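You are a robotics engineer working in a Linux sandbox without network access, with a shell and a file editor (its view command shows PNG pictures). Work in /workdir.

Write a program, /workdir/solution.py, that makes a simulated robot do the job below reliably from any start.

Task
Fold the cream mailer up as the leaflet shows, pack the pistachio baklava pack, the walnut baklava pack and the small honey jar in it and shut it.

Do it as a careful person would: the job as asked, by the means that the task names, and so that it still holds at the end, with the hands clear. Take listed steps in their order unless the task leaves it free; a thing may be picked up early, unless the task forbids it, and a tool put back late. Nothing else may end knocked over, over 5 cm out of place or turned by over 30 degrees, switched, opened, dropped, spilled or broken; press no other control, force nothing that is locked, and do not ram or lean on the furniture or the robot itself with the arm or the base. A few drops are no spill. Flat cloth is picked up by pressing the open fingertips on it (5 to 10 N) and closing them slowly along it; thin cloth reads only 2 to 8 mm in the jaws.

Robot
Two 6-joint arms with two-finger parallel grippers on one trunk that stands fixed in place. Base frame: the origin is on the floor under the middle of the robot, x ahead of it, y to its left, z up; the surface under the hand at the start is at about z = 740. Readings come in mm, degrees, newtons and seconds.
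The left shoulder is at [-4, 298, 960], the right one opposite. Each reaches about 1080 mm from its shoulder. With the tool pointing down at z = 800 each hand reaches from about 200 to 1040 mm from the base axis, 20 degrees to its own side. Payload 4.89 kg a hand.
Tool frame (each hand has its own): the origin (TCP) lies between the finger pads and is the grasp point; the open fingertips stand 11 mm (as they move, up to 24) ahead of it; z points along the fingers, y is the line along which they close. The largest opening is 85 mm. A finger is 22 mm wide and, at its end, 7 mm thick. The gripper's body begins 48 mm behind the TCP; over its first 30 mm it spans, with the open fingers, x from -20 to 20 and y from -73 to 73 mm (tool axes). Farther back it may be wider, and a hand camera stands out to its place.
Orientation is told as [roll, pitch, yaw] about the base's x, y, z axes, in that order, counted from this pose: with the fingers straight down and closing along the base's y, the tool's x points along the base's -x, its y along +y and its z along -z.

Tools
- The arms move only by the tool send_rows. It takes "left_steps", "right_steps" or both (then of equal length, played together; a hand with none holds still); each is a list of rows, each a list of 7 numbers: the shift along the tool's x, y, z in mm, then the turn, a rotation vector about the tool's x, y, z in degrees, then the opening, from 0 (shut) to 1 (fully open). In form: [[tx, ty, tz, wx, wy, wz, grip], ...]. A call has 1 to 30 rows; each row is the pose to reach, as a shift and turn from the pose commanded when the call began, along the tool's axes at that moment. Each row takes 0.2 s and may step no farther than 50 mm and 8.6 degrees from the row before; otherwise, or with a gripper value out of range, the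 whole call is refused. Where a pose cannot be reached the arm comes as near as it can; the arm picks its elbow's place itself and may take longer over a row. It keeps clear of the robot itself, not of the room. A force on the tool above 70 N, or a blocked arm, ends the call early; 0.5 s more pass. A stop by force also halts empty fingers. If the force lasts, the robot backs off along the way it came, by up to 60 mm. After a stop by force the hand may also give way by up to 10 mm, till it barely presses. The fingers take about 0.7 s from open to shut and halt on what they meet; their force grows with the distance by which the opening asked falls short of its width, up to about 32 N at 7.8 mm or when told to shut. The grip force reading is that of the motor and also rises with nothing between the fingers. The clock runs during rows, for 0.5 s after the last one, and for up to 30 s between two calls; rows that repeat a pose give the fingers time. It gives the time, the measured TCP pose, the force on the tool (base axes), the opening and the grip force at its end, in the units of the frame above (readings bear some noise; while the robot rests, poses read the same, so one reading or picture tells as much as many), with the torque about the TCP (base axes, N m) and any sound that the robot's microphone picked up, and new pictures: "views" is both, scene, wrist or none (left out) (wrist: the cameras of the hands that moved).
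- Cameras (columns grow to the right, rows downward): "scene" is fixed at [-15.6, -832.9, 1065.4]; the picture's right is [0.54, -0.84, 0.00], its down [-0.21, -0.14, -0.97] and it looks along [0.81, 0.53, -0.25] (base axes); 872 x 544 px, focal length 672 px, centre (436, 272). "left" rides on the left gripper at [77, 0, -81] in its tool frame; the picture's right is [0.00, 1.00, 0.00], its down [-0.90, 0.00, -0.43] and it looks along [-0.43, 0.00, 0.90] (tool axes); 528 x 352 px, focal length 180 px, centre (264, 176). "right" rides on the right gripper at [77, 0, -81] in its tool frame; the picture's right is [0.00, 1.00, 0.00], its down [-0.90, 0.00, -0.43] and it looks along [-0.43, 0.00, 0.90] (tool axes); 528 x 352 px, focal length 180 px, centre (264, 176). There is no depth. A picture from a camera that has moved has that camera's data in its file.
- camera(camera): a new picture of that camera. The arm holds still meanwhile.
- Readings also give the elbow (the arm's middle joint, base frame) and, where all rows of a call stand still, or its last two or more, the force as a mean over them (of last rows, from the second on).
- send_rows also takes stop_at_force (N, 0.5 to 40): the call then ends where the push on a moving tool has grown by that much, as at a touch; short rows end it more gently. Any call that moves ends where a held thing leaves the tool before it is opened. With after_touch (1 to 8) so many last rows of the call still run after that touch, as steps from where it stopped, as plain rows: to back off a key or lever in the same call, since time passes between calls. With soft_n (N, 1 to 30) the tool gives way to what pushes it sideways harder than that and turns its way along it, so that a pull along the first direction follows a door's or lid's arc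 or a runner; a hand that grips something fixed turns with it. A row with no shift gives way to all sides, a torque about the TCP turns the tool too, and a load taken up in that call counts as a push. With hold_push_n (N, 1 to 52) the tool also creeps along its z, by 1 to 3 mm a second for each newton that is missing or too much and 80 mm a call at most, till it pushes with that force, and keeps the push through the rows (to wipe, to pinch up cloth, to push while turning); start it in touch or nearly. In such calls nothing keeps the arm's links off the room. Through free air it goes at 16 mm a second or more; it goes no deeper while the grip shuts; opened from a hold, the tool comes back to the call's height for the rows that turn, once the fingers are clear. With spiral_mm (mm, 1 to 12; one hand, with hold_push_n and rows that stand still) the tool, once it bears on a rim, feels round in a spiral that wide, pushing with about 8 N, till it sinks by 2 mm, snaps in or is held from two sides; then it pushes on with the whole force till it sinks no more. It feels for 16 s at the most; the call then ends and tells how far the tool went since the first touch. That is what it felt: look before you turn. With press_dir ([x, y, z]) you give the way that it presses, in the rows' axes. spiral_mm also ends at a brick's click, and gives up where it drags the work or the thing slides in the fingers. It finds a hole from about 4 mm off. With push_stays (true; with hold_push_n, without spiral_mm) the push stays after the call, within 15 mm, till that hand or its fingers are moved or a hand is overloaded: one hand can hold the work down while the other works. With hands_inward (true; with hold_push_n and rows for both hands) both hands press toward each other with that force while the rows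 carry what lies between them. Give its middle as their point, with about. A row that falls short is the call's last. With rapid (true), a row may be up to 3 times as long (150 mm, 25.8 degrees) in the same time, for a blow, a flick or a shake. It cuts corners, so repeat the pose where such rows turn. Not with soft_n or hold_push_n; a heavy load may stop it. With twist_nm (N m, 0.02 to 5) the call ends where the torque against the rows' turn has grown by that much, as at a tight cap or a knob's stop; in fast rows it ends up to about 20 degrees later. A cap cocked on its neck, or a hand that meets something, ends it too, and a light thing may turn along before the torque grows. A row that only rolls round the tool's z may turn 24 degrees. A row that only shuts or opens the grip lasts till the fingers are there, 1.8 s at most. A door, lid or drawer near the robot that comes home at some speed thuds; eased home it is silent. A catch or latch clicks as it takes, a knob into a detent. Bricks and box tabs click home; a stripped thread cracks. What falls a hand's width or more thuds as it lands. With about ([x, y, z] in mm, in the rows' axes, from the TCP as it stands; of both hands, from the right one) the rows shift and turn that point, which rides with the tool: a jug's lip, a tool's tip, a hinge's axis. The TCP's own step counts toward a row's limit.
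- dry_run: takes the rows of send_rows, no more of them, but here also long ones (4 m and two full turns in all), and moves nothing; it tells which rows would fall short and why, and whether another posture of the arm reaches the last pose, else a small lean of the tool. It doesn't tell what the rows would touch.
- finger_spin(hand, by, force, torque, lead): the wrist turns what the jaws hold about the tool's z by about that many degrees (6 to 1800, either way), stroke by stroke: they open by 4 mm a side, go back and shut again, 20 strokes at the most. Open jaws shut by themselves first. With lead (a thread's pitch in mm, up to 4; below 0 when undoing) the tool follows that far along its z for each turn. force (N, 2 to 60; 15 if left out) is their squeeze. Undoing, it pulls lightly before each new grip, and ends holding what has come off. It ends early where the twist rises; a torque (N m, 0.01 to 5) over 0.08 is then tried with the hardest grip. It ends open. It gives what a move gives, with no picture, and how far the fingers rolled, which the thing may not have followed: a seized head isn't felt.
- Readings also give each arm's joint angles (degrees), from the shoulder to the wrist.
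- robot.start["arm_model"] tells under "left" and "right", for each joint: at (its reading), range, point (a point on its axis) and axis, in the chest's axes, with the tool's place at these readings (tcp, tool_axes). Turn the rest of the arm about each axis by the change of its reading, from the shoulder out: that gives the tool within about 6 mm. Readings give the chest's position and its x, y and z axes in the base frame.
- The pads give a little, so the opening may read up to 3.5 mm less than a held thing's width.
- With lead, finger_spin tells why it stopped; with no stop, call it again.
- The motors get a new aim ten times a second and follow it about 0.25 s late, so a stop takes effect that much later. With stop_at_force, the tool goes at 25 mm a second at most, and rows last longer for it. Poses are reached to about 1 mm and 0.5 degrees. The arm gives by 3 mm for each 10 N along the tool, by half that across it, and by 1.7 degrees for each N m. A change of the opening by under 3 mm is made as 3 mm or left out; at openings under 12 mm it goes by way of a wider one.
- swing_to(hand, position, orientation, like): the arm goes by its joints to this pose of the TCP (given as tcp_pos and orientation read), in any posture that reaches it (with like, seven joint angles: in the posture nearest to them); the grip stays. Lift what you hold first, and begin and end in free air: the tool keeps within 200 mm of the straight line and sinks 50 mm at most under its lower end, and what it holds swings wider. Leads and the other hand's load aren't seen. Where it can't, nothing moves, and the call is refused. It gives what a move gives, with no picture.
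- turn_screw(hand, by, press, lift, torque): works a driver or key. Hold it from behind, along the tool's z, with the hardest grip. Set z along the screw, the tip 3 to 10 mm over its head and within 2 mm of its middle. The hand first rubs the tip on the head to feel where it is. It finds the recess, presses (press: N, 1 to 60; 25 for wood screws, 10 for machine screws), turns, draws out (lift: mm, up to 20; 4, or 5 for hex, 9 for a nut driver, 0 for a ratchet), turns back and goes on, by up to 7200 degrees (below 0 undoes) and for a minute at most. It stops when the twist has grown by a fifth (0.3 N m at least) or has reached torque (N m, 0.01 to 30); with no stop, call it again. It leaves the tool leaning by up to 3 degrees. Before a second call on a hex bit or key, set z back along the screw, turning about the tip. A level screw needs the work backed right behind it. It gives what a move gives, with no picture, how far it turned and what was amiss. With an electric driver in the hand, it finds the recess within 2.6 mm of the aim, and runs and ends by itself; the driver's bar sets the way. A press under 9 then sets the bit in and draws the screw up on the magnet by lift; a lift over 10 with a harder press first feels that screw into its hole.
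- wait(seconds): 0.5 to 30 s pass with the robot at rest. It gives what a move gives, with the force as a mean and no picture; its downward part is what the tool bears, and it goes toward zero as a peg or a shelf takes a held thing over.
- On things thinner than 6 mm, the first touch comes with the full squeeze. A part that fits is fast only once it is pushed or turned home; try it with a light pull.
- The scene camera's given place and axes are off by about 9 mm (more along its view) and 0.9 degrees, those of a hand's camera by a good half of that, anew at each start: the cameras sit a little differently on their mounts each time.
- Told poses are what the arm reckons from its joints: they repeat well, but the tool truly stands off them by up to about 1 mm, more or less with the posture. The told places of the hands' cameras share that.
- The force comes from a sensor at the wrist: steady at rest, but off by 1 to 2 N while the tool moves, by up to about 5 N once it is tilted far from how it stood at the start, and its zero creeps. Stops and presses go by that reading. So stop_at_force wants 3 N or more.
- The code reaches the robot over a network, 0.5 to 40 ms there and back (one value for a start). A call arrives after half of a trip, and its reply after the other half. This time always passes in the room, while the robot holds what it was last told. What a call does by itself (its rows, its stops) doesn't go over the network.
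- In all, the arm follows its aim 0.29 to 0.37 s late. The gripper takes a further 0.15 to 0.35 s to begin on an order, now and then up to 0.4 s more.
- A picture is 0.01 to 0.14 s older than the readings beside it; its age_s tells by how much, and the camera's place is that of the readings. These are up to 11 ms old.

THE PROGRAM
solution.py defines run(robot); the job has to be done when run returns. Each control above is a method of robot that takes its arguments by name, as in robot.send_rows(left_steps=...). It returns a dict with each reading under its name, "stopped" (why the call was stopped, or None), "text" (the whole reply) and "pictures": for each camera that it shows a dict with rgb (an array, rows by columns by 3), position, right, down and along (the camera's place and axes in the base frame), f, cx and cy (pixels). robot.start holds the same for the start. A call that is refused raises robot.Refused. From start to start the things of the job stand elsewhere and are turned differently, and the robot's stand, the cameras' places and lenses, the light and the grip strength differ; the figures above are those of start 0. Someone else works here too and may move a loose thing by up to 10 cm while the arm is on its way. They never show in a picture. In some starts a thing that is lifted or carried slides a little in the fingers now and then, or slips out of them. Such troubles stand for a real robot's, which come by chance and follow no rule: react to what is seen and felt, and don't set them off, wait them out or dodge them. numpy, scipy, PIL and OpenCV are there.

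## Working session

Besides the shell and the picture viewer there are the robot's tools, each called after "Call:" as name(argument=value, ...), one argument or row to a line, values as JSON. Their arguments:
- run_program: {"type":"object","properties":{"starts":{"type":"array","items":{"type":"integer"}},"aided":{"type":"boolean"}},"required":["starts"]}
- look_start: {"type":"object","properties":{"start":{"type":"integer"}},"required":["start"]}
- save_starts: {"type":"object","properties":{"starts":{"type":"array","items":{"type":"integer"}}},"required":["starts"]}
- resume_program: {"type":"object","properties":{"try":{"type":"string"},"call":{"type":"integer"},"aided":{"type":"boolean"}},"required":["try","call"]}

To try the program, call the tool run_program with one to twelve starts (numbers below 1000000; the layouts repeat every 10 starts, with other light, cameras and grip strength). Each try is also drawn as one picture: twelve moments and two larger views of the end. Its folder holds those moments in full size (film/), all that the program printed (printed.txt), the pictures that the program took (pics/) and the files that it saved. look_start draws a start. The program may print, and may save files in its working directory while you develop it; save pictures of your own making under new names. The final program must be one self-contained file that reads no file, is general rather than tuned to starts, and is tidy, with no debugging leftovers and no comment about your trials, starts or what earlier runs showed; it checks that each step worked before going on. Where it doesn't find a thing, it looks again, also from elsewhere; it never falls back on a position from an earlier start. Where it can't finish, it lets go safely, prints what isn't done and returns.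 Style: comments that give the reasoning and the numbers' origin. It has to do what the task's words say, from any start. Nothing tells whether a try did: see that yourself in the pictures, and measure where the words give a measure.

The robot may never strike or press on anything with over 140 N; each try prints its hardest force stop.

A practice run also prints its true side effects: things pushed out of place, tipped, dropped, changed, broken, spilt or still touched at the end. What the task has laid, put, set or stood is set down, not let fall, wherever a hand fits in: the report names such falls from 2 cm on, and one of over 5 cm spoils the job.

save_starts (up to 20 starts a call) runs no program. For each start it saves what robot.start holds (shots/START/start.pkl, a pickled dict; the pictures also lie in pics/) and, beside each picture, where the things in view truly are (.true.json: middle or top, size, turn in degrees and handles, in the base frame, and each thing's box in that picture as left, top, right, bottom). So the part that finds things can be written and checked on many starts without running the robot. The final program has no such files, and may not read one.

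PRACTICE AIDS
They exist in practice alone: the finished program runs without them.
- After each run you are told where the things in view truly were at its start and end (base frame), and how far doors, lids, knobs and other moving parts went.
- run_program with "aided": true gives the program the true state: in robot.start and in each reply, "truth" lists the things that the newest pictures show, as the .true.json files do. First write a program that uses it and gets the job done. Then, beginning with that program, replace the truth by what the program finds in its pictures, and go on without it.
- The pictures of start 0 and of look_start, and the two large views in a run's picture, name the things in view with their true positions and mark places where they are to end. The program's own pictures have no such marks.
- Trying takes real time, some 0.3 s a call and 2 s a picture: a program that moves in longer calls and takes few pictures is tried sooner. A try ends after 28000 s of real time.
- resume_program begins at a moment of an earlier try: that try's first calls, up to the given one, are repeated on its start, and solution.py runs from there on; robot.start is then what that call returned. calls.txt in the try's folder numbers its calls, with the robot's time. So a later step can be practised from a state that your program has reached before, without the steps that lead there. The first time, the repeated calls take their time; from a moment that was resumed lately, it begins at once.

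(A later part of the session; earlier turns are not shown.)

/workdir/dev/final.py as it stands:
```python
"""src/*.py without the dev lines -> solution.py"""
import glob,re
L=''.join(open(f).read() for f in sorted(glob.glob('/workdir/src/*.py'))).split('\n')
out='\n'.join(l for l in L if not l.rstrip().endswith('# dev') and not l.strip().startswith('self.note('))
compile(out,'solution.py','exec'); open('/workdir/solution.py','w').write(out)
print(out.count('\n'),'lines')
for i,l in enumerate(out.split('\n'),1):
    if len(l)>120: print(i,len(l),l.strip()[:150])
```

```bash
cd /workdir && cat src/40_arms.py src/70_run.py && cat dev/mk.py && python3 dev/mk.py 066_start42:c145 "j.see_box(1)" "j.angles.update(back=85,front=88)" "print([j.roll_side(s) for s in (1,-1)])" "show(j)"
```

```text
# ---------------------------------------------------------------- moving

def blend(hand, start, end, stride, degrees=8.0):
    """Poses from `start` to `end`, `stride` mm and `degrees` apart at most.

    The finger direction and the last joint are blended, so that joint never meets its stop.
    """
    (p0, R0), (p1, R1) = start, end
    spins = spin_of(hand, p0, R0), spin_of(hand, p1, R1)
    change = turn_vector(R0.T @ R1)
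    count = int(max(1, np.ceil(norm(p1 - p0) / stride), np.ceil(norm(change) / degrees)))
    while True:
        poses = []
        for u in np.arange(1, count + 1) / count:
            p = p0 + (p1 - p0) * u
            if norm(change) < 20 and abs(spins[1] - spins[0]) < 90:
                poses.append((p, R0 @ cv2.Rodrigues(np.radians(change) * u)[0]))
            else:
                along = unit(R0[:, 2] + (R1[:, 2] - R0[:, 2]) * u)
                poses.append((p, with_spin(hand, p, along, spins[0] + (spins[1] - spins[0]) * u)))
        turns = [norm(turn_vector(a[1].T @ b[1])) for a, b in zip([start] + poses, poses)]
        if max(turns) <= 8.3 or count > 200:        # a row may turn 8.6 degrees
            return poses
        count += 1 + count // 8


def distance_to_hand(points, tcp, R, gap):
    """Least distance from the points to the hand."""
    local = (points - tcp) @ R
    local = local[np.linalg.norm(local - [0, 0, -100], axis=1) < 230]
    least = 80.0
    for middle, axes, half in gripper_parts(gap) if len(local) else ():
        beyond = np.maximum(abs((local - middle) @ axes) - half, 0)
        least = min(least, np.sqrt((beyond ** 2).sum(1).min()))
    return least


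def hand_points(tcp, R, gap):
    """Points on the hand: the corners of its parts and the thirds of their long edges."""
    spots = np.vstack([BOX_CORNERS, BOX_CORNERS * [1, 1, 1 / 3]])
    return tcp + np.vstack([m + (spots * half) @ axes.T for m, axes, half in gripper_parts(gap)]) @ R.T


class Arms:
    """The robot's controls in terms of base-frame poses (TCP, axes) and openings in mm."""

    def __init__(self, robot):
        self.robot = robot
        self.readings = dict(robot.start)
        self.aim = {hand: self.pose(hand) for hand in HANDS}
        self.opening = {hand: min(self.gap(hand), 85.0) for hand in HANDS}
        self.load = {hand: None for hand in HANDS}      # points of what it carries, in tool axes
        self.fix = {camera: np.zeros(6) for camera in (*HANDS, 'scene')}
        self.clicks = 0         # heard so far
        self.jolts = 0          # calls so far that ended at the robot's own force limit

    def take(self, reply):
        self.readings.update({k: v for k, v in reply.items() if v is not None})
        self.clicks += str(reply.get('heard')).count('click')
        self.jolts += bool(re.search('its limit|blocked', str(reply.get('stopped'))))
        return reply

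    def pose(self, hand):
        tilt = Rotation.from_euler('xyz', self.readings[hand + '_orientation'], degrees=True)
        return np.array(self.readings[hand + '_tcp_pos'], float), tilt.as_matrix() @ TOOL_DOWN

    def gap(self, hand):
        return float(self.readings[hand + '_finger_gap'])

    def force(self, hand):
        return np.array(self.readings[hand + '_ft_force'], float)

    def grips(self, hand):
        """Whether something keeps the fingers from closing as far as they were told."""
        return self.gap(hand) > self.opening[hand] + 2

    def has_lost(self, hand):
        return self.load[hand] is not None and not self.grips(hand)

    def view(self, camera, picture=None):
        if picture is None:
            picture = self.take(self.robot.camera(camera=camera))['pictures'][camera]
        hands = {hand: (*self.pose(hand), self.gap(hand)) for hand in HANDS}
        return View(camera, picture, hands, self.fix[camera])

    def steps(self, hand, way, stride):
        """Rows (TCP, axes, opening) through poses (TCP, axes[, opening]), `stride` mm apart."""
        steps, here, opening = [], self.aim[hand], self.opening[hand]
        for tcp, R, *asked in way:
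            part = blend(hand, here, (tcp, R), stride)
            openings = np.linspace(opening, asked[0] if asked else opening, len(part) + 1)[1:]
            steps += [(*pose, g) for pose, g in zip(part, openings)]
            here, opening = (tcp, R), openings[-1]
        return steps

    def play(self, steps, **options):
        """Send equally many rows for one hand or both, in as few calls as there may be."""
        done, total = 0, len(next(iter(steps.values())))
        while done < total:
            # A turn vector is only clear below 180 degrees, so a long turn takes two calls.
            end = next((i for i in range(done, total) if i - done == 30 or any(
                norm(turn_vector(self.aim[hand][1].T @ steps[hand][i][1])) > 160 for hand in steps)), total)
            for hand in steps:
                p0, R0 = self.aim[hand]
                options[hand + '_steps'] = [
                    np.r_[R0.T @ (p - p0), turn_vector(R0.T @ R), np.clip(g / 85, 0, 1)].tolist()
                    for p, R, g in steps[hand][done:end]]
            reply = self.take(self.robot.send_rows(**options))
            stopped = reply['stopped']
            if stopped:
                row = re.search(r'stopped in row (\d+)', reply['text'])
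                end = min(end, done + int(row.group(1))) if row else end
            for hand in steps:
                *aim, self.opening[hand] = steps[hand][end - 1]
                self.aim[hand] = self.pose(hand) if stopped or 'hold_push_n' in options else tuple(aim)
            done = total if stopped else end
            if 'left the tool' in str(stopped) and not any(map(self.has_lost, steps)):
                # Card that slides out from between the fingers passes for a lost load: go on from there.
                steps = {hand: self.steps(hand, rows[end - 1:end], 12) + rows[end:] for hand, rows in steps.items()}
                done, total = 0, min(map(len, steps.values()))
        return reply

    def move(self, hand, way, stride=20.0, rest=0, **options):
        """Go through poses, then stay for `rest` rows."""
        steps = self.steps(hand, way, stride)
        last = steps[-1] if steps else (*self.aim[hand], self.opening[hand])
        return self.play({hand: steps + [last] * rest}, **options)

    def fly(self, hand, way, stride=45.0, rest=1):
        """Move through free air, where the pose reached is the best reckoning of the aim."""
        reply = self.move(hand, way, stride, rest)
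        self.aim[hand] = self.pose(hand)
        return reply

    def wait(self, seconds):
        self.take(self.robot.wait(seconds=seconds))

    def grip(self, hand, opening):
        return self.move(hand, [(*self.aim[hand], opening)])

    def shift(self, hand, by, stride=20.0):
        tcp, R = self.aim[hand]
        return self.fly(hand, [(tcp + by, R)], stride)

    def press(self, hand, newtons, rows=7):
        """From just above the work, press down and keep pressing while the other hand moves."""
        down = (self.aim[hand][1].T @ -Z).tolist()
        return self.move(hand, [], rest=rows, hold_push_n=newtons, press_dir=down, push_stays=True)


def run(robot):
    """Do the job's steps in order. Whatever stops them, the hands let go and back away."""
    job = Job(robot)
    steps = [('finding the mailer and the things', job.survey),
             ('choosing where to work', job.choose_places),
             ('making room', job.put_things_ready),
             ('folding the mailer up', job.fold_up),
             *((f'packing the {name}', partial(job.pack, name)) for name in THINGS),
             ('shutting the lid', job.shut)]
    try:
        while steps:
            steps[0][1]()
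            steps.pop(0)
        print('Done: the mailer is folded, packed and shut.')
    except Exception as trouble:
        print(f'Not done: {", ".join(text for text, _ in steps)}; {trouble}.')
    for hand in sorted(HANDS, key=lambda hand: job.arms.load[hand] is None):
        try:
            job.clear_hand(hand)
        except (Trouble, robot.Refused) as trouble:
            print(f'The {hand} hand is not parked: {trouble}.')
"""mk.py [run:mark] step... -> solution.py (dev build); prints the call to resume from"""
import sys,glob,re
a=sys.argv[1:]; S='None'
if re.match(r'\d+_start\d+:',a[0]):
    run,tag=a.pop(0).split(':',1); L=[l.split('|') for l in open(f'/workdir/runs/{run}/marks.txt') if tag in l.split('|')[0]][-1]; S=L[2].strip()
    c=[l.split() for l in open(f'/workdir/runs/{run}/calls.txt') if 'wait' in l]; print('resume',run,'call',min(c,key=lambda w:abs(float(w[1])-float(L[1])))[0])
src=''.join(open(f).read() for f in sorted(glob.glob('/workdir/src/*.py')))
out=src+open('/workdir/dev/hooks.py').read()+open('/workdir/dev/extra.py').read()+'\nRESUME = %s\nSTEPS = %r\n'%(S.replace('np.float64',''),[s if '(' in s else 'j.%s()'%s for s in a])
compile(out,'solution.py','exec'); open('/workdir/solution.py','w').write(out)
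resume 066_start42 call 132
```

Call:
resume_program(
  try="066_start42",
  call=145,
  aided=true,
)

```text
start 42: the program ran to its end; ended at 475 s after 46 calls; force stops 0; side effects: gift box is still touched; picture: runs/075_start42/film.png
truly, at the start (base frame, mm): cream mailer middle [796.0, 337.0, 741.0], turned -107.0 degrees; pistachio baklava pack middle [742.0, 548.0, 754.0], turned -100.0 degrees; cream mailer inside top [799.0, 336.0, 743.0], turned -107.0 degrees; walnut baklava pack middle [858.0, 596.0, 754.0], turned 177.0 degrees; small honey jar middle [963.0, -67.0, 756.0], turned 180.0 degrees; cream mailer front wall middle [713.0, 363.0, 741.0], turned to 0.0 degrees (shut 90.0, open 0.0); cream mailer right inner wall middle [738.0, 155.0, 741.0], turned to 0.0 degrees (shut 90.0, open 0.0); cream mailer left front ear middle [748.0, 472.0, 741.0], turned to -0.0 degrees (shut 90.0, open 0.0); cream mailer right front ear middle [680.0, 253.0, 741.0], turned to -0.0 degrees (shut 90.0, open 0.0); cream mailer right wall top middle [748.0, 186.0, 741.0], turned to 0.0 degrees (shut 90.0, open 0.0); cream mailer right outer wall middle [759.0, 219.0, 741.0], turned to -0.0 degrees (shut 90.0, open 0.0)
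truly, at the end (base frame, mm): cream mailer middle [692.0, 135.0, 741.0], turned -91.0 degrees; pistachio baklava pack middle [750.0, 695.0, 754.0], turned -158.0 degrees; cream mailer inside top [696.0, 135.0, 743.0], turned -91.0 degrees; walnut baklava pack middle [858.0, 596.0, 754.0], turned 177.0 degrees; small honey jar middle [838.0, -167.0, 756.0], turned 172.0 degrees; cream mailer back wall middle [749.0, 133.0, 772.0], turned to 89.3 degrees (shut 90.0, open 0.0); cream mailer right inner wall middle [690.0, 48.0, 772.0], turned to 85.2 degrees (shut 90.0, open 0.0); cream mailer front wall middle [635.0, 136.0, 772.0], turned to 89.7 degrees (shut 90.0, open 0.0); cream mailer right outer wall middle [690.0, 41.0, 772.0], turned to 89.6 degrees (shut 90.0, open 0.0); cream mailer right wall top middle [690.0, 45.0, 802.0], turned to 94.1 degrees (shut 90.0, open 0.0); cream mailer lid middle [750.0, 133.0, 857.0], turned to -0.3 degrees (shut 90.0, open 0.0); cream mailer left inner wall middle [694.0, 222.0, 772.0], turned to 85.3 degrees (shut 90.0, open 0.0); cream mailer left outer wall middle [694.0, 228.0, 772.0], turned to 89.6 degrees (shut 90.0, open 0.0); cream mailer left wall top middle [694.0, 225.0, 802.0], turned to 94.8 degrees (shut 90.0, open 0.0); cream mailer left front ear middle [662.0, 226.0, 771.0], turned to 89.5 degrees (shut 90.0, open 0.0); cream mailer right lid wing middle [744.0, 29.0, 858.0], turned to 9.2 degrees (shut 90.0, open 0.0)
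truly, parts that move: cream mailer front wall turns from 90 (shut) to 0 (open) degrees: 0 at the start, 0 to 89.8 on the way, 89.7 at the end; cream mailer right inner wall turns from 90 (shut) to 0 (open) degrees: 0 at the start, 0 to 109.8 on the way, 85.2 at the end; cream mailer left front ear turns from 90 (shut) to 0 (open) degrees: -0 at the start, -0 to 92.5 on the way, 89.5 at the end; cream mailer right front ear turns from 90 (shut) to 0 (open) degrees: -0 at the start, -0 to 91.2 on the way, 89.5 at the end; cream mailer right wall top turns from 90 (shut) to 0 (open) degrees: 0 at the start, 0 to 94.6 on the way, 94.1 at the end; cream mailer right outer wall turns from 90 (shut) to 0 (open) degrees: -0 at the start, -0 to 90.4 on the way, 89.6 at the end; cream mailer back wall turns from 90 (shut) to 0 (open) degrees: 82.6 at the start, 82.5 to 89.3 on the way, 89.3 at the end; cream mailer left back ear turns from 90 (shut) to 0 (open) degrees: 87.7 at the start, 87.6 to 90 on the way, 89.5 at the end
```

```bash
cd /workdir && cat runs/075_start42/log.txt | cut -c1-260; tail -50 runs/075_start42/calls.txt | cut -c1-220
```

```text
see 0 r m 0.61 moved [-0. -3.  1.] err [-0. -1.  1.]  | back=83 front=90 beL=88 feL=92 beR=89 feR=91
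== j.see_box(1) 373.4
== j.angles.update(back=85,front=88) 376.7
see 1 r m 0.62 moved [-0. -0.  0.] err [-0. -1.  1.] lid-5 | 
rolled L 0.2 -1.3 31.4 R 0.9 0.6 1.9 | [ 0.  1. -1.]  back=84 beR=90 oR=90 iR=71 tR=88 wR=9
pinched 9.1 L -0.3 -1.2 30.9 R 7.0 -1.0 4.1 | [ 0.  1. -1.]  feR=90 iR=110 tR=70
   ! heard: click, click
dragged L -0.6 0.4 29.6 R 12.0 -3.2 29.7 | [ 0.  1. -1.]  back=87 iR=100 tR=80
see 2 r m 0.55 moved [1. 1. 1.] err [0. 1. 1.] lid-7 | tR=94
see 3 l m 0.56 moved [-2. -3. -1.] err [-1. -1.  1.] lid-6 | back=88 iR=85
   ! stopped in row 20 (left hand): the held thing left the tool; the commanded pose is now the measured one
rolled L 2.1 -0.6 2.2 R 4.2 -0.9 30.1 | [ 0.  3. -1.]  beL=90 oL=90 tL=99 iL=60
pinched 9.5 L -4.9 -1.6 6.1 R 3.7 -0.7 30.0 | [-1.  3. -1.]  feL=90 tL=71 iL=110
   ! heard: click, click
dragged L -7.1 -6.1 29.2 R 2.7 0.8 30.6 | [-1.  3. -1.]  tL=80 iL=100
see 4 l m 0.54 moved [-2.  2. -2.] err [-1. -1. -1.]  | back=89 tL=95 iL=85
[True, True]
== print([j.roll_side(s) for s in (1,-1)]) 471.1
TRUE [692. 135. -91.] back=89.3 front=89.7 beL=89.5 feL=89.5 oL=89.6 lid=-0.3 beR=89.5 feR=89.5 wL=0.0 tL=94.8 oR=89.6 iR=85.2 tR=94.1 wR=9.2 tuck=-0.0 iL=85.3
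== show(j) 474.0
142 368.4 s send_rows
143 369.9 s send_rows
144 372.1 s send_rows
145 372.1 s camera
146 373.4 s send_rows
147 373.5 s camera
148 376.7 s wait
149 377.7 s wait
150 379.0 s send_rows
151 379.0 s camera
152 385.5 s send_rows
153 395.9 s send_rows
154 401.7 s send_rows
155 401.7 s camera
156 403.8 s send_rows
157 403.8 s camera
158 406.7 s send_rows
159 406.8 s camera
160 408.8 s send_rows
161 411.1 s send_rows
162 413.9 s send_rows
163 415.2 s send_rows
164 417.3 s send_rows
165 417.4 s camera
166 421.5 s send_rows
167 424.2 s send_rows
168 429.7 s send_rows
169 431.8 s send_rows
170 434.5 s send_rows
171 434.6 s camera
172 440.0 s send_rows
173 449.4 s send_rows
174 455.2 s send_rows
175 456.0 s send_rows
176 456.1 s camera
177 458.1 s send_rows
178 458.2 s camera
179 461.1 s send_rows
180 461.1 s camera
181 462.6 s send_rows
182 464.8 s send_rows
183 467.7 s send_rows
184 469.0 s send_rows
185 471.1 s send_rows
186 471.1 s camera
187 474.0 s wait
188 474.0 s camera
189 474.1 s camera
190 474.1 s camera
191 475.2 s wait
```

```bash
cd /workdir && cat >> dev/extra.py <<'EOF'
def deaf(j):
    seat = j.seat_tabs
    def quiet(side):
        c = j.arms.clicks; seat(side); j.arms.clicks = c
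    j.seat_tabs = quiet
EOF
python3 dev/mk.py 066_start42:c145 "deaf(j)" "j.see_box(1)" "j.angles.update(back=85,front=88)" "print([j.roll_side(s) for s in (1,-1)])" "show(j)"
```

```text
resume 066_start42 call 132
```

Call:
resume_program(
  try="066_start42",
  call=145,
  aided=true,
)

```text
start 42: the program ran to its end; ended at 515 s after 67 calls; force stops 0; side effects: gift box is still touched; picture: runs/076_start42/film.png
truly, at the start (base frame, mm): cream mailer middle [796.0, 337.0, 741.0], turned -107.0 degrees; pistachio baklava pack middle [742.0, 548.0, 754.0], turned -100.0 degrees; cream mailer inside top [799.0, 336.0, 743.0], turned -107.0 degrees; walnut baklava pack middle [858.0, 596.0, 754.0], turned 177.0 degrees; small honey jar middle [963.0, -67.0, 756.0], turned 180.0 degrees; cream mailer front wall middle [713.0, 363.0, 741.0], turned to 0.0 degrees (shut 90.0, open 0.0); cream mailer right inner wall middle [738.0, 155.0, 741.0], turned to 0.0 degrees (shut 90.0, open 0.0); cream mailer left front ear middle [748.0, 472.0, 741.0], turned to -0.0 degrees (shut 90.0, open 0.0); cream mailer right front ear middle [680.0, 253.0, 741.0], turned to -0.0 degrees (shut 90.0, open 0.0); cream mailer right wall top middle [748.0, 186.0, 741.0], turned to 0.0 degrees (shut 90.0, open 0.0); cream mailer right outer wall middle [759.0, 219.0, 741.0], turned to -0.0 degrees (shut 90.0, open 0.0)
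truly, at the end (base frame, mm): cream mailer middle [693.0, 134.0, 741.0], turned -91.0 degrees; pistachio baklava pack middle [750.0, 695.0, 754.0], turned -158.0 degrees; cream mailer inside top [697.0, 134.0, 743.0], turned -91.0 degrees; walnut baklava pack middle [858.0, 596.0, 754.0], turned 177.0 degrees; small honey jar middle [838.0, -167.0, 756.0], turned 172.0 degrees; cream mailer back wall middle [750.0, 133.0, 772.0], turned to 89.4 degrees (shut 90.0, open 0.0); cream mailer right inner wall middle [692.0, 48.0, 772.0], turned to 85.3 degrees (shut 90.0, open 0.0); cream mailer front wall middle [637.0, 135.0, 772.0], turned to 89.8 degrees (shut 90.0, open 0.0); cream mailer right outer wall middle [691.0, 41.0, 772.0], turned to 89.6 degrees (shut 90.0, open 0.0); cream mailer right wall top middle [691.0, 44.0, 802.0], turned to 94.1 degrees (shut 90.0, open 0.0); cream mailer lid middle [751.0, 133.0, 857.0], turned to -0.3 degrees (shut 90.0, open 0.0); cream mailer left inner wall middle [695.0, 221.0, 772.0], turned to 85.8 degrees (shut 90.0, open 0.0); cream mailer left outer wall middle [695.0, 228.0, 772.0], turned to 89.6 degrees (shut 90.0, open 0.0); cream mailer left wall top middle [695.0, 225.0, 802.0], turned to 93.5 degrees (shut 90.0, open 0.0); cream mailer left front ear middle [664.0, 225.0, 771.0], turned to 89.5 degrees (shut 90.0, open 0.0); cream mailer right lid wing middle [746.0, 29.0, 858.0], turned to 9.1 degrees (shut 90.0, open 0.0)
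truly, parts that move: cream mailer front wall turns from 90 (shut) to 0 (open) degrees: 0 at the start, 0 to 89.8 on the way, 89.8 at the end; cream mailer right inner wall turns from 90 (shut) to 0 (open) degrees: 0 at the start, 0 to 109 on the way, 85.3 at the end; cream mailer left front ear turns from 90 (shut) to 0 (open) degrees: -0 at the start, -0 to 92.5 on the way, 89.5 at the end; cream mailer right front ear turns from 90 (shut) to 0 (open) degrees: -0 at the start, -0 to 91.2 on the way, 89.5 at the end; cream mailer right wall top turns from 90 (shut) to 0 (open) degrees: 0 at the start, 0 to 94.5 on the way, 94.1 at the end; cream mailer right outer wall turns from 90 (shut) to 0 (open) degrees: -0 at the start, -0 to 90.4 on the way, 89.6 at the end; cream mailer back wall turns from 90 (shut) to 0 (open) degrees: 82.6 at the start, 82.5 to 89.4 on the way, 89.4 at the end; cream mailer left back ear turns from 90 (shut) to 0 (open) degrees: 87.7 at the start, 87.6 to 89.8 on the way, 89.5 at the end
```

```bash
cd /workdir && cat runs/076_start42/log.txt | cut -c1-260
```

```text
== deaf(j) 372.1
see 0 r m 0.61 moved [ 0. -3.  1.] err [-0. -1.  1.]  | back=83 front=90 beL=88 feL=92 beR=89 feR=91
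== j.see_box(1) 374.5
== j.angles.update(back=85,front=88) 377.8
see 1 r m 0.62 moved [ 0.  0. -0.] err [ 0. -0.  1.] lid-5 | 
   ! stopped in row 20 (right hand): the held thing left the tool; the commanded pose is now the measured one
rolled L -0.1 -1.0 31.0 R 0.7 -0.4 1.2 | [ 0.  0. -1.]  back=84 oR=89 iR=71 tR=89 wR=9
pinched 9.1 L 0.1 -0.7 31.0 R 4.6 -2.3 3.5 | [ 0.  0. -1.]  feR=90 iR=109 tR=71
   ! heard: click, click
dragged L -0.5 0.3 29.9 R 8.1 -2.4 26.1 | [ 0.  0. -1.]  back=87 iR=100 tR=81
pinched 9.1 L -0.3 0.4 30.4 R 6.3 -0.2 3.6 | [0. 1. 0.]  back=88 iR=86 tR=94
dragged L -1.0 1.2 29.6 R 10.2 -4.3 27.7 | [0. 1. 0.]  
see 2 r m 0.52 moved [1. 1. 0.] err [ 1. -1.  0.] lid-6 tR-54 | 
see 3 l m 0.57 moved [-2. -1. -0.] err [-0. -1.  0.] lid-5 | iR=85
rolled L 2.0 -0.0 4.4 R 3.5 -1.5 29.7 | [ 0.  3. -1.]  beL=90 oL=90 tL=99 iL=60
pinched 9.5 L -2.2 -2.9 7.0 R 3.7 -1.5 30.0 | [ 0.  3. -1.]  feL=90 tL=73 iL=108
   ! heard: click, click
dragged L -2.5 -2.6 26.8 R 2.4 0.6 30.4 | [ 0.  3. -1.]  back=89 tL=82 iL=98
pinched 9.5 L -2.7 -0.7 1.1 R 2.9 -0.8 31.9 | [ 0.  3. -1.]  tL=94 iL=87
dragged L -4.8 -5.5 28.4 R 2.6 1.6 30.4 | [ 0.  3. -1.]  
see 4 l m 0.52 moved [-1.  3. -1.] err [-1. -1. -0.] lid-6 tL-53 iL-24 | iL=86
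[np.True_, np.True_]
== print([j.roll_side(s) for s in (1,-1)]) 510.5
TRUE [693. 134. -91.] back=89.4 front=89.8 beL=89.5 feL=89.5 oL=89.6 lid=-0.3 beR=89.5 feR=89.5 wL=0.0 tL=93.5 oR=89.6 iR=85.3 tR=94.1 wR=9.1 tuck=-0.0 iL=85.8
== show(j) 513.9
```

```bash
cd /workdir && python3 dev/mk.py 061_start31:back fold_up "show(j)"
```

```text
resume 061_start31 call 78
```

Call:
resume_program(
  try="061_start31",
  call=78,
  aided=true,
)

```text
start 31: the program ran to its end; ended at 521 s after 130 calls; force stops 0; side effects: none; picture: runs/077_start31/film.png
truly, at the start (base frame, mm): cream mailer middle [747.0, -359.0, 741.0], turned -119.0 degrees; pistachio baklava pack middle [940.0, -162.0, 754.0], turned 164.0 degrees; cream mailer inside top [750.0, -361.0, 743.0], turned -119.0 degrees; walnut baklava pack middle [988.0, -287.0, 754.0], turned -177.0 degrees; small honey jar middle [407.0, -549.0, 756.0], turned 0.0 degrees; cream mailer right front ear middle [616.0, -418.0, 741.0], turned to -0.0 degrees (shut 90.0, open 0.0); cream mailer right inner wall middle [654.0, -526.0, 741.0], turned to 0.0 degrees (shut 90.0, open 0.0); cream mailer right wall top middle [670.0, -497.0, 741.0], turned to 0.0 degrees (shut 90.0, open 0.0); cream mailer right outer wall middle [687.0, -468.0, 741.0], turned to -0.0 degrees (shut 90.0, open 0.0); cream mailer front wall middle [671.0, -317.0, 741.0], turned to 0.0 degrees (shut 90.0, open 0.0); cream mailer right back ear middle [766.0, -501.0, 741.0], turned to 0.0 degrees (shut 90.0, open 0.0); cream mailer left front ear middle [728.0, -217.0, 741.0], turned to -0.0 degrees (shut 90.0, open 0.0)
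truly, at the end (base frame, mm): cream mailer middle [628.0, -280.0, 741.0], turned -135.0 degrees; pistachio baklava pack middle [627.0, -650.0, 754.0], turned 158.0 degrees; cream mailer inside top [631.0, -283.0, 743.0], turned -135.0 degrees; walnut baklava pack middle [485.0, -622.0, 754.0], turned 155.0 degrees; small honey jar middle [407.0, -549.0, 756.0], turned 0.0 degrees; cream mailer right wall top middle [564.0, -344.0, 802.0], turned to 93.9 degrees (shut 90.0, open 0.0); cream mailer right lid wing middle [601.0, -400.0, 858.0], turned to 7.9 degrees (shut 90.0, open 0.0); cream mailer lid middle [677.0, -329.0, 856.0], turned to -11.7 degrees (shut 90.0, open 0.0); cream mailer right inner wall middle [567.0, -341.0, 772.0], turned to 85.4 degrees (shut 90.0, open 0.0); cream mailer right outer wall middle [562.0, -346.0, 772.0], turned to 89.6 degrees (shut 90.0, open 0.0); cream mailer tuck flap middle [689.0, -341.0, 936.0], turned to -0.0 degrees (shut 90.0, open 0.0); cream mailer front wall middle [588.0, -240.0, 772.0], turned to 89.4 degrees (shut 90.0, open 0.0); cream mailer back wall middle [668.0, -320.0, 772.0], turned to 89.6 degrees (shut 90.0, open 0.0); cream mailer left wall top middle [692.0, -216.0, 802.0], turned to 93.9 degrees (shut 90.0, open 0.0); cream mailer left front ear middle [670.0, -194.0, 771.0], turned to 89.5 degrees (shut 90.0, open 0.0); cream mailer left inner wall middle [689.0, -219.0, 772.0], turned to 85.4 degrees (shut 90.0, open 0.0)
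truly, parts that move: cream mailer right front ear turns from 90 (shut) to 0 (open) degrees: -0 at the start, -37.8 to 161.5 on the way, 89.5 at the end; cream mailer right inner wall turns from 90 (shut) to 0 (open) degrees: 0 at the start, -0.1 to 109.7 on the way, 85.4 at the end; cream mailer right wall top turns from 90 (shut) to 0 (open) degrees: 0 at the start, 0 to 98.3 on the way, 93.9 at the end; cream mailer right outer wall turns from 90 (shut) to 0 (open) degrees: -0 at the start, -0 to 90.4 on the way, 89.6 at the end; cream mailer front wall turns from 90 (shut) to 0 (open) degrees: 0 at the start, 0 to 149.2 on the way, 89.4 at the end; cream mailer right back ear turns from 90 (shut) to 0 (open) degrees: 0 at the start, -50.9 to 163.6 on the way, 89.5 at the end; cream mailer left front ear turns from 90 (shut) to 0 (open) degrees: -0 at the start, -37.8 to 161.3 on the way, 89.5 at the end; cream mailer back wall turns from 90 (shut) to 0 (open) degrees: -0 at the start, -1.4 to 152.6 on the way, 89.6 at the end
```

```bash
cd /workdir && cat runs/077_start31/log.txt | cut -c1-240
```

```text
edge [2.9 4.9]
  slide [ 3.7 -2.8  0.4] left [ 0.8 -0.7  0.3] agreed 0.68 [-3.9  2.5 11. ] [-1.4  0.4  0.4]
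see 0 r m 0.65 moved [-0.  1.  0.] err [0. 2. 0.] beR+8 | wR=8 lid=-12 beR=-27 back=88
edge [-0.5  0.4]
held L 0.6 -0.0 28.4 R -0.8 3.0 0.2 | [ 0. -1.  0.]  beL=-27
  peak L -0.9 -0.5 28.1 R 2.5 4.5 14.3 | [ 0. -2.  0.]  lid=-27 beR=-51 back=152 beL=-51
see 1 r m 0.63 moved [-1. -4.  1.] err [0. 1. 1.]  | lid=-12 back=88 beL=-27
== back 235.0
edge [4.9 2.1]
see 2 l m 0.65 moved [-0. -1. -1.] err [-0.  1. -0.] beR+10 | beR=-27
  peak L 0.0 -8.5 7.6 R 0.8 1.5 29.6 | [-1.  0.  0.]  feR=-38 front=149 feL=-38
see 3 l m 0.57 moved [-1.  1. -0.] err [ 0.  1. -0.] beR+10 feR-7 | feR=-19 front=89 feL=-19
== front 288.4
see 4 l m 0.60 moved [ 1. -1. -0.] err [ 0.  1. -0.] beR+10 | 
see 5 l m 0.50 moved [-0.  0.  0.] err [ 0.  1. -0.] back+5 beR+10 | back=80 beL=92
see 6 l m 0.59 moved [-0.  0. -0.] err [-0.  1. -0.] beR+9 | front=84 feL=90
see 7 r m 0.62 moved [1. 1. 1.] err [-0.  1.  1.] beR+8 | 
see 8 r m 0.60 moved [-0.  1. -0.] err [-0.  2.  1.]  | beR=91
see 9 r m 0.60 moved [0. 0. 0.] err [0. 2. 1.]  | feR=90
== ears 391.2
see 10 r m 0.64 moved [0. 2. 0.] err [1. 2. 0.] feL+5 | front=89 back=90
rolled L 0.5 -2.1 30.5 R -3.3 -1.1 1.0 | [ 0. -2.  0.]  feR=90 oR=90 tR=98 beR=90 iR=62
pinched 9.2 L 0.5 -2.0 30.0 R 1.8 -2.6 6.1 | [ 0. -2.  0.]  tR=70 iR=110
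dragged L 1.3 -0.2 30.6 R 5.6 -3.5 29.7 | [ 0. -2.  0.]  tR=72 iR=108
   ! heard: click, click
see 11 r m 0.58 moved [-1.  0.  0.] err [-1.  2.  0.] feL+6 | tR=94 iR=85
see 12 l m 0.57 moved [-1. -3. -1.] err [ 0.  1. -1.]  | 
   ! stopped in row 20 (left hand): the held thing left the tool; the commanded pose is now the measured one
rolled L 1.5 1.1 4.4 R 0.7 -0.9 30.4 | [0. 0. 1.]  beL=91 oL=90 tL=99 iL=60
pinched 9.2 L -2.1 -0.1 5.7 R 1.1 -0.6 30.8 | [0. 0. 1.]  beL=90 tL=72 iL=108
   ! heard: click, click
dragged L -0.8 -5.3 28.9 R -0.4 0.0 30.9 | [0. 0. 1.]  tL=82 iL=99
see 13 l m 0.51 moved [-0.  2. -1.] err [ 1.  1. -1.]  | feL=90 tL=95 iL=85
== j.fold_up() 519.2
TRUE [ 628. -280. -135.] wR=7.9 feR=89.5 tuck=-0.0 lid=-11.7 front=89.4 oR=89.6 tR=93.9 beR=89.5 back=89.6 iR=85.4 wL=0.0 beL=89.5 feL=89.5 oL=89.6 tL=93.9 iL=85.4
== show(j) 520.2
```

```bash
cd /workdir && python3 dev/final.py && wc -l solution.py && (time timeout 550 python3 dev/sim.py 0 2 9) 2>&1 | tail -30 | cut -c1-220; cp solution.py /tmp/final_078.py; python3 -m pyflakes solution.py 2>&1 | head
```

```text
2131 lines
2131 solution.py
0 ok cpu 16 draws 0 {'reach': 6, 'spin': 37, 'stray': -81, 'arm-arm': 42, 'arm-hand': 52}
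2 ok cpu 16 draws 0 {'reach': 30, 'spin': 70, 'stray': -287, 'arm-arm': 42, 'arm-hand': 52}
9 ok cpu 13 draws 0 {'reach': 33, 'spin': 67, 'stray': -267, 'arm-arm': 42, 'arm-hand': 52}

real	0m46.855s
user	0m45.495s
sys	0m0.217s
python3.13: No module named pyflakes
```

Call:
run_program(
  starts=[45,46,47,48,49],
)

```text
start 45: the program ran to its end; ended at 747 s after 291 calls; force stops 1, the hardest at 70 N; side effects: none; picture: runs/078_start45/film.png
truly, at the start (base frame, mm): cream mailer middle [705.0, -354.0, 741.0], turned -163.0 degrees; pistachio baklava pack middle [904.0, -58.0, 754.0], turned 48.0 degrees; cream mailer inside top [706.0, -357.0, 743.0], turned -163.0 degrees; walnut baklava pack middle [941.0, -171.0, 754.0], turned 137.0 degrees; small honey jar middle [526.0, -590.0, 756.0], turned -117.0 degrees; cream mailer right inner wall middle [522.0, -411.0, 741.0], turned to 0.0 degrees (shut 90.0, open 0.0); cream mailer right wall top middle [554.0, -401.0, 741.0], turned to 0.0 degrees (shut 90.0, open 0.0); cream mailer right back ear middle [621.0, -470.0, 741.0], turned to 0.0 degrees (shut 90.0, open 0.0); cream mailer right outer wall middle [586.0, -391.0, 741.0], turned to -0.0 degrees (shut 90.0, open 0.0); cream mailer right lid wing middle [657.0, -550.0, 741.0], turned to 0.0 degrees (shut 90.0, open 0.0); cream mailer right front ear middle [569.0, -306.0, 741.0], turned to -0.0 degrees (shut 90.0, open 0.0); cream mailer back wall middle [731.0, -437.0, 741.0], turned to -0.0 degrees (shut 90.0, open 0.0); cream mailer lid middle [756.0, -518.0, 741.0], turned to -0.0 degrees (shut 90.0, open 0.0); cream mailer front wall middle [679.0, -271.0, 741.0], turned to 0.0 degrees (shut 90.0, open 0.0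); cream mailer tuck flap middle [781.0, -596.0, 741.0], turned to -0.0 degrees (shut 90.0, open 0.0); cream mailer left front ear middle [789.0, -237.0, 741.0], turned to -0.0 degrees (shut 90.0, open 0.0)
truly, at the end (base frame, mm): cream mailer middle [713.0, -306.0, 741.0], turned -107.0 degrees; pistachio baklava pack middle [721.0, -259.0, 757.0], turned -16.0 degrees; cream mailer inside top [717.0, -307.0, 743.0], turned -107.0 degrees; walnut baklava pack middle [710.0, -302.0, 757.0], turned 164.0 degrees; small honey jar middle [686.0, -349.0, 759.0], turned 47.0 degrees; cream mailer right wall top middle [687.0, -393.0, 802.0], turned to 90.6 degrees (shut 90.0, open 0.0); cream mailer front wall middle [659.0, -290.0, 772.0], turned to 89.5 degrees (shut 90.0, open 0.0); cream mailer tuck flap middle [662.0, -291.0, 771.0], turned to 88.1 degrees (shut 90.0, open 0.0); cream mailer right lid wing middle [690.0, -385.0, 778.0], turned to 89.0 degrees (shut 90.0, open 0.0); cream mailer lid middle [714.0, -306.0, 800.0], turned to 91.5 degrees (shut 90.0, open 0.0); cream mailer right outer wall middle [686.0, -396.0, 772.0], turned to 89.5 degrees (shut 90.0, open 0.0); cream mailer right inner wall middle [688.0, -389.0, 772.0], turned to 88.7 degrees (shut 90.0, open 0.0); cream mailer left wall top middle [739.0, -220.0, 802.0], turned to 93.2 degrees (shut 90.0, open 0.0); cream mailer left lid wing middle [738.0, -228.0, 778.0], turned to 89.0 degrees (shut 90.0, open 0.0); cream mailer left inner wall middle [738.0, -224.0, 772.0], turned to 86.1 degrees (shut 90.0, open 0.0); cream mailer back wall middle [767.0, -322.0, 772.0], turned to 90.9 degrees (shut 90.0, open 0.0)
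truly, parts that move: cream mailer right inner wall turns from 90 (shut) to 0 (open) degrees: 0 at the start, 0 to 110 on the way, 88.7 at the end; cream mailer right wall top turns from 90 (shut) to 0 (open) degrees: 0 at the start, 0 to 98.2 on the way, 90.6 at the end; cream mailer right back ear turns from 90 (shut) to 0 (open) degrees: 0 at the start, -27.9 to 159.6 on the way, 89.5 at the end; cream mailer right outer wall turns from 90 (shut) to 0 (open) degrees: -0 at the start, -0 to 90.4 on the way, 89.5 at the end; cream mailer right lid wing turns from 90 (shut) to 0 (open) degrees: 0 at the start, 0 to 93.1 on the way, 89 at the end; cream mailer right front ear turns from 90 (shut) to 0 (open) degrees: -0 at the start, -44.1 to 163.5 on the way, 89.5 at the end; cream mailer back wall turns from 90 (shut) to 0 (open) degrees: -0 at the start, -1.5 to 147 on the way, 90.9 at the end; cream mailer lid turns from 90 (shut) to 0 (open) degrees: -0 at the start, -19.6 to 91.5 on the way, 91.5 at the end
Done: the mailer is folded, packed and shut.

start 46: the program ran to its end; ended at 674 s after 254 calls; force stops 1, the hardest at 70 N; side effects: none; picture: runs/078_start46/film.png
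truly, at the start (base frame, mm): cream mailer middle [781.0, 328.0, 741.0], turned -118.0 degrees; pistachio baklava pack middle [862.0, 684.0, 754.0], turned 170.0 degrees; cream mailer inside top [785.0, 326.0, 743.0], turned -118.0 degrees; walnut baklava pack middle [806.0, 579.0, 754.0], turned 102.0 degrees; small honey jar middle [786.0, -65.0, 756.0], turned 94.0 degrees; cream mailer right inner wall middle [691.0, 159.0, 741.0], turned to 0.0 degrees (shut 90.0, open 0.0); cream mailer right wall top middle [707.0, 189.0, 741.0], turned to 0.0 degrees (shut 90.0, open 0.0); cream mailer right outer wall middle [723.0, 219.0, 741.0], turned to -0.0 degrees (shut 90.0, open 0.0); cream mailer right front ear middle [651.0, 267.0, 741.0], turned to -0.0 degrees (shut 90.0, open 0.0); cream mailer front wall middle [705.0, 369.0, 742.0], turned to 0.0 degrees (shut 90.0, open 0.0); cream mailer right back ear middle [802.0, 186.0, 741.0], turned to 0.0 degrees (shut 90.0, open 0.0); cream mailer left front ear middle [760.0, 470.0, 742.0], turned to -0.0 degrees (shut 90.0, open 0.0)
truly, at the end (base frame, mm): cream mailer middle [743.0, 144.0, 741.0], turned -89.0 degrees; cream mailer front wall middle [686.0, 143.0, 772.0], turned to 89.5 degrees (shut 90.0, open 0.0); cream mailer left wall top middle [741.0, 234.0, 802.0], turned to 91.8 degrees (shut 90.0, open 0.0); cream mailer tuck flap middle [689.0, 143.0, 771.0], turned to 88.1 degrees (shut 90.0, open 0.0); cream mailer left lid wing middle [742.0, 226.0, 778.0], turned to 89.0 degrees (shut 90.0, open 0.0); cream mailer lid middle [743.0, 144.0, 800.0], turned to 91.5 degrees (shut 90.0, open 0.0); cream mailer left outer wall middle [741.0, 238.0, 772.0], turned to 89.6 degrees (shut 90.0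, open 0.0); cream mailer left inner wall middle [741.0, 230.0, 772.0], turned to 87.5 degrees (shut 90.0, open 0.0); cream mailer right wall top middle [745.0, 54.0, 802.0], turned to 92.2 degrees (shut 90.0, open 0.0); cream mailer right lid wing middle [745.0, 62.0, 778.0], turned to 89.0 degrees (shut 90.0, open 0.0); cream mailer right inner wall middle [745.0, 58.0, 772.0], turned to 87.1 degrees (shut 90.0, open 0.0); cream mailer right outer wall middle [745.0, 51.0, 772.0], turned to 89.6 degrees (shut 90.0, open 0.0); cream mailer back wall middle [799.0, 145.0, 772.0], turned to 90.9 degrees (shut 90.0, open 0.0)
truly, parts that move: cream mailer right inner wall turns from 90 (shut) to 0 (open) degrees: 0 at the start, 0 to 109.5 on the way, 87.1 at the end; cream mailer right wall top turns from 90 (shut) to 0 (open) degrees: 0 at the start, -0.1 to 98.6 on the way, 92.2 at the end; cream mailer right outer wall turns from 90 (shut) to 0 (open) degrees: -0 at the start, -0 to 90.4 on the way, 89.6 at the end; cream mailer right front ear turns from 90 (shut) to 0 (open) degrees: -0 at the start, -27.9 to 161.7 on the way, 89.5 at the end; cream mailer front wall turns from 90 (shut) to 0 (open) degrees: 0 at the start, 0 to 146.8 on the way, 89.5 at the end; cream mailer right back ear turns from 90 (shut) to 0 (open) degrees: 0 at the start, -45 to 161.7 on the way, 89.5 at the end; cream mailer left front ear turns from 90 (shut) to 0 (open) degrees: -0 at the start, -27.9 to 162.3 on the way, 89.5 at the end; cream mailer back wall turns from 90 (shut) to 0 (open) degrees: 0 at the start, -1.2 to 151.1 on the way, 90.9 at the end
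Done: the mailer is folded, packed and shut.

start 47: the program ran to its end; ended at 666 s after 252 calls; force stops 0; side effects: none; picture: runs/078_start47/film.png
truly, at the start (base frame, mm): cream mailer middle [787.0, 249.0, 741.0], turned -83.0 degrees; pistachio baklava pack middle [735.0, 582.0, 754.0], turned -75.0 degrees; cream mailer inside top [791.0, 250.0, 743.0], turned -83.0 degrees; walnut baklava pack middle [901.0, 619.0, 754.0], turned -10.0 degrees; small honey jar middle [741.0, -57.0, 756.0], turned -45.0 degrees; cream mailer right front ear middle [717.0, 124.0, 741.0], turned to -0.0 degrees (shut 90.0, open 0.0); cream mailer left front ear middle [688.0, 352.0, 741.0], turned to -0.0 degrees (shut 90.0, open 0.0); cream mailer right inner wall middle [811.0, 60.0, 741.0], turned to 0.0 degrees (shut 90.0, open 0.0); cream mailer right wall top middle [807.0, 93.0, 741.0], turned to 0.0 degrees (shut 90.0, open 0.0); cream mailer right outer wall middle [803.0, 126.0, 741.0], turned to -0.0 degrees (shut 90.0, open 0.0); cream mailer front wall middle [701.0, 238.0, 741.0], turned to 0.0 degrees (shut 90.0, open 0.0); cream mailer left inner wall middle [763.0, 439.0, 741.0], turned to 0.0 degrees (shut 90.0, open 0.0)
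truly, at the end (base frame, mm): cream mailer front wall middle [634.0, 188.0, 772.0], turned to 89.5 degrees (shut 90.0, open 0.0); cream mailer left wall top middle [689.0, 280.0, 802.0], turned to 92.1 degrees (shut 90.0, open 0.0); cream mailer tuck flap middle [637.0, 188.0, 771.0], turned to 88.1 degrees (shut 90.0, open 0.0); cream mailer lid middle [691.0, 190.0, 800.0], turned to 91.5 degrees (shut 90.0, open 0.0); cream mailer left lid wing middle [690.0, 272.0, 778.0], turned to 89.0 degrees (shut 90.0, open 0.0); cream mailer left inner wall middle [689.0, 276.0, 772.0], turned to 87.2 degrees (shut 90.0, open 0.0); cream mailer left outer wall middle [688.0, 283.0, 772.0], turned to 89.6 degrees (shut 90.0, open 0.0); cream mailer right wall top middle [692.0, 99.0, 802.0], turned to 93.7 degrees (shut 90.0, open 0.0); cream mailer right inner wall middle [692.0, 103.0, 772.0], turned to 85.6 degrees (shut 90.0, open 0.0); cream mailer right outer wall middle [692.0, 96.0, 772.0], turned to 89.6 degrees (shut 90.0, open 0.0); cream mailer back wall middle [746.0, 191.0, 772.0], turned to 90.9 degrees (shut 90.0, open 0.0)
truly, parts that move: cream mailer right front ear turns from 90 (shut) to 0 (open) degrees: -0 at the start, -30.9 to 162 on the way, 89.5 at the end; cream mailer left front ear turns from 90 (shut) to 0 (open) degrees: -0 at the start, -30.9 to 162.2 on the way, 89.5 at the end; cream mailer right inner wall turns from 90 (shut) to 0 (open) degrees: 0 at the start, 0 to 108.1 on the way, 85.6 at the end; cream mailer right wall top turns from 90 (shut) to 0 (open) degrees: 0 at the start, 0 to 99.3 on the way, 93.7 at the end; cream mailer right outer wall turns from 90 (shut) to 0 (open) degrees: -0 at the start, -0 to 90.4 on the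 way, 89.6 at the end; cream mailer front wall turns from 90 (shut) to 0 (open) degrees: 0 at the start, 0 to 147.7 on the way, 89.5 at the end; cream mailer left inner wall turns from 90 (shut) to 0 (open) degrees: 0 at the start, 0 to 108.6 on the way, 87.2 at the end; cream mailer left outer wall turns from 90 (shut) to 0 (open) degrees: -0 at the start, -0 to 90.4 on the way, 89.6 at the end
Done: the mailer is folded, packed and shut.

start 48: the program ran to its end; ended at 805 s after 314 calls; force stops 0; side effects: none; picture: runs/078_start48/film.png
truly, at the start (base frame, mm): cream mailer middle [699.0, -322.0, 741.0], turned -126.0 degrees; pistachio baklava pack middle [934.0, -87.0, 754.0], turned -95.0 degrees; cream mailer inside top [702.0, -324.0, 743.0], turned -126.0 degrees; walnut baklava pack middle [978.0, -278.0, 754.0], turned -11.0 degrees; small honey jar middle [618.0, -639.0, 756.0], turned -164.0 degrees; cream mailer right inner wall middle [587.0, -477.0, 741.0], turned to 0.0 degrees (shut 90.0, open 0.0); cream mailer right wall top middle [607.0, -450.0, 741.0], turned to 0.0 degrees (shut 90.0, open 0.0); cream mailer left front ear middle [697.0, -178.0, 741.0], turned to -0.0 degrees (shut 90.0, open 0.0); cream mailer right front ear middle [562.0, -365.0, 741.0], turned to -0.0 degrees (shut 90.0, open 0.0); cream mailer right outer wall middle [626.0, -422.0, 741.0], turned to -0.0 degrees (shut 90.0, open 0.0); cream mailer front wall middle [629.0, -271.0, 741.0], turned to 0.0 degrees (shut 90.0, open 0.0); cream mailer right back ear middle [701.0, -465.0, 741.0], turned to 0.0 degrees (shut 90.0, open 0.0); cream mailer left inner wall middle [811.0, -167.0, 741.0], turned to 0.0 degrees (shut 90.0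, open 0.0); cream mailer left wall top middle [791.0, -194.0, 741.0], turned to 0.0 degrees (shut 90.0, open 0.0); cream mailer left outer wall middle [772.0, -221.0, 741.0], turned to -0.0 degrees (shut 90.0, open 0.0)
truly, at the end (base frame, mm): cream mailer middle [709.0, -319.0, 741.0], turned -107.0 degrees; pistachio baklava pack middle [722.0, -272.0, 757.0], turned 163.0 degrees; cream mailer inside top [713.0, -320.0, 743.0], turned -107.0 degrees; walnut baklava pack middle [712.0, -315.0, 757.0], turned -17.0 degrees; small honey jar middle [686.0, -362.0, 759.0], turned -62.0 degrees; cream mailer right wall top middle [682.0, -405.0, 802.0], turned to 92.5 degrees (shut 90.0, open 0.0); cream mailer front wall middle [655.0, -302.0, 772.0], turned to 89.5 degrees (shut 90.0, open 0.0); cream mailer tuck flap middle [658.0, -303.0, 771.0], turned to 88.1 degrees (shut 90.0, open 0.0); cream mailer right lid wing middle [685.0, -398.0, 778.0], turned to 89.0 degrees (shut 90.0, open 0.0); cream mailer lid middle [710.0, -319.0, 800.0], turned to 91.5 degrees (shut 90.0, open 0.0); cream mailer right outer wall middle [681.0, -408.0, 772.0], turned to 89.6 degrees (shut 90.0, open 0.0); cream mailer right inner wall middle [683.0, -401.0, 772.0], turned to 86.9 degrees (shut 90.0, open 0.0); cream mailer left wall top middle [736.0, -233.0, 803.0], turned to 82.2 degrees (shut 90.0, open 0.0); cream mailer left lid wing middle [734.0, -240.0, 778.0], turned to 89.0 degrees (shut 90.0, open 0.0); cream mailer left inner wall middle [735.0, -236.0, 773.0], turned to 97.1 degrees (shut 90.0, open 0.0); cream mailer back wall middle [763.0, -335.0, 772.0], turned to 90.9 degrees (shut 90.0, open 0.0)
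truly, parts that move: cream mailer right inner wall turns from 90 (shut) to 0 (open) degrees: 0 at the start, -0.1 to 109.6 on the way, 86.9 at the end; cream mailer right wall top turns from 90 (shut) to 0 (open) degrees: 0 at the start, 0 to 99 on the way, 92.5 at the end; cream mailer left front ear turns from 90 (shut) to 0 (open) degrees: -0 at the start, -34.3 to 162.4 on the way, 89.5 at the end; cream mailer right front ear turns from 90 (shut) to 0 (open) degrees: -0 at the start, -34.3 to 160.8 on the way, 89.5 at the end; cream mailer right outer wall turns from 90 (shut) to 0 (open) degrees: -0 at the start, -0 to 90.4 on the way, 89.6 at the end; cream mailer front wall turns from 90 (shut) to 0 (open) degrees: 0 at the start, 0 to 148.4 on the way, 89.5 at the end; cream mailer right back ear turns from 90 (shut) to 0 (open) degrees: 0 at the start, -33.6 to 161.8 on the way, 89.5 at the end; cream mailer left inner wall turns from 90 (shut) to 0 (open) degrees: 0 at the start, 0 to 109.3 on the way, 97.1 at the end
Done: the mailer is folded, packed and shut.

start 49: the program ran to its end; ended at 706 s after 263 calls; force stops 0; side effects: none; picture: runs/078_start49/film.png
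truly, at the start (base frame, mm): cream mailer middle [746.0, 281.0, 741.0], turned -82.0 degrees; pistachio baklava pack middle [931.0, 489.0, 754.0], turned 4.0 degrees; cream mailer inside top [750.0, 281.0, 743.0], turned -82.0 degrees; walnut baklava pack middle [735.0, 563.0, 754.0], turned 151.0 degrees; small honey jar middle [735.0, 10.0, 756.0], turned -177.0 degrees; cream mailer left front ear middle [645.0, 383.0, 741.0], turned to -0.0 degrees (shut 90.0, open 0.0); cream mailer right front ear middle [677.0, 155.0, 741.0], turned to -0.0 degrees (shut 90.0, open 0.0); cream mailer left inner wall middle [719.0, 470.0, 741.0], turned to 0.0 degrees (shut 90.0, open 0.0); cream mailer left wall top middle [724.0, 437.0, 741.0], turned to 0.0 degrees (shut 90.0, open 0.0); cream mailer left outer wall middle [728.0, 404.0, 741.0], turned to -0.0 degrees (shut 90.0, open 0.0); cream mailer right inner wall middle [772.0, 92.0, 741.0], turned to 0.0 degrees (shut 90.0, open 0.0); cream mailer right wall top middle [767.0, 125.0, 741.0], turned to 0.0 degrees (shut 90.0, open 0.0); cream mailer right outer wall middle [763.0, 158.0, 741.0], turned to -0.0 degrees (shut 90.0, open 0.0); cream mailer front wall middle [660.0, 269.0, 741.0], turned to 0.0 degrees (shut 90.0, open 0.0)
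truly, at the end (base frame, mm): cream mailer middle [690.0, 240.0, 741.0], turned -88.0 degrees; cream mailer front wall middle [633.0, 238.0, 772.0], turned to 89.5 degrees (shut 90.0, open 0.0); cream mailer tuck flap middle [636.0, 238.0, 771.0], turned to 88.1 degrees (shut 90.0, open 0.0); cream mailer left wall top middle [687.0, 330.0, 802.0], turned to 91.5 degrees (shut 90.0, open 0.0); cream mailer lid middle [690.0, 240.0, 800.0], turned to 91.5 degrees (shut 90.0, open 0.0); cream mailer left lid wing middle [688.0, 322.0, 778.0], turned to 89.0 degrees (shut 90.0, open 0.0); cream mailer left inner wall middle [687.0, 326.0, 772.0], turned to 87.9 degrees (shut 90.0, open 0.0); cream mailer left outer wall middle [687.0, 333.0, 772.0], turned to 89.6 degrees (shut 90.0, open 0.0); cream mailer right wall top middle [692.0, 150.0, 802.0], turned to 92.2 degrees (shut 90.0, open 0.0); cream mailer right lid wing middle [693.0, 157.0, 778.0], turned to 89.0 degrees (shut 90.0, open 0.0); cream mailer right inner wall middle [692.0, 153.0, 772.0], turned to 87.1 degrees (shut 90.0, open 0.0); cream mailer right outer wall middle [692.0, 146.0, 772.0], turned to 89.6 degrees (shut 90.0, open 0.0); cream mailer back wall middle [746.0, 241.0, 772.0], turned to 90.9 degrees (shut 90.0, open 0.0)
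truly, parts that move: cream mailer left front ear turns from 90 (shut) to 0 (open) degrees: -0 at the start, -42.8 to 162.3 on the way, 89.5 at the end; cream mailer right front ear turns from 90 (shut) to 0 (open) degrees: -0 at the start, -42.8 to 162.3 on the way, 89.5 at the end; cream mailer left inner wall turns from 90 (shut) to 0 (open) degrees: 0 at the start, 0 to 109.6 on the way, 87.9 at the end; cream mailer left wall top turns from 90 (shut) to 0 (open) degrees: 0 at the start, -0.1 to 98.7 on the way, 91.5 at the end; cream mailer left outer wall turns from 90 (shut) to 0 (open) degrees: -0 at the start, -0 to 90.4 on the way, 89.6 at the end; cream mailer right inner wall turns from 90 (shut) to 0 (open) degrees: 0 at the start, 0 to 109.9 on the way, 87.1 at the end; cream mailer right wall top turns from 90 (shut) to 0 (open) degrees: 0 at the start, 0 to 99 on the way, 92.2 at the end; cream mailer right outer wall turns from 90 (shut) to 0 (open) degrees: -0 at the start, -0 to 90.4 on the way, 89.6 at the end
Done: the mailer is folded, packed and shut.
```

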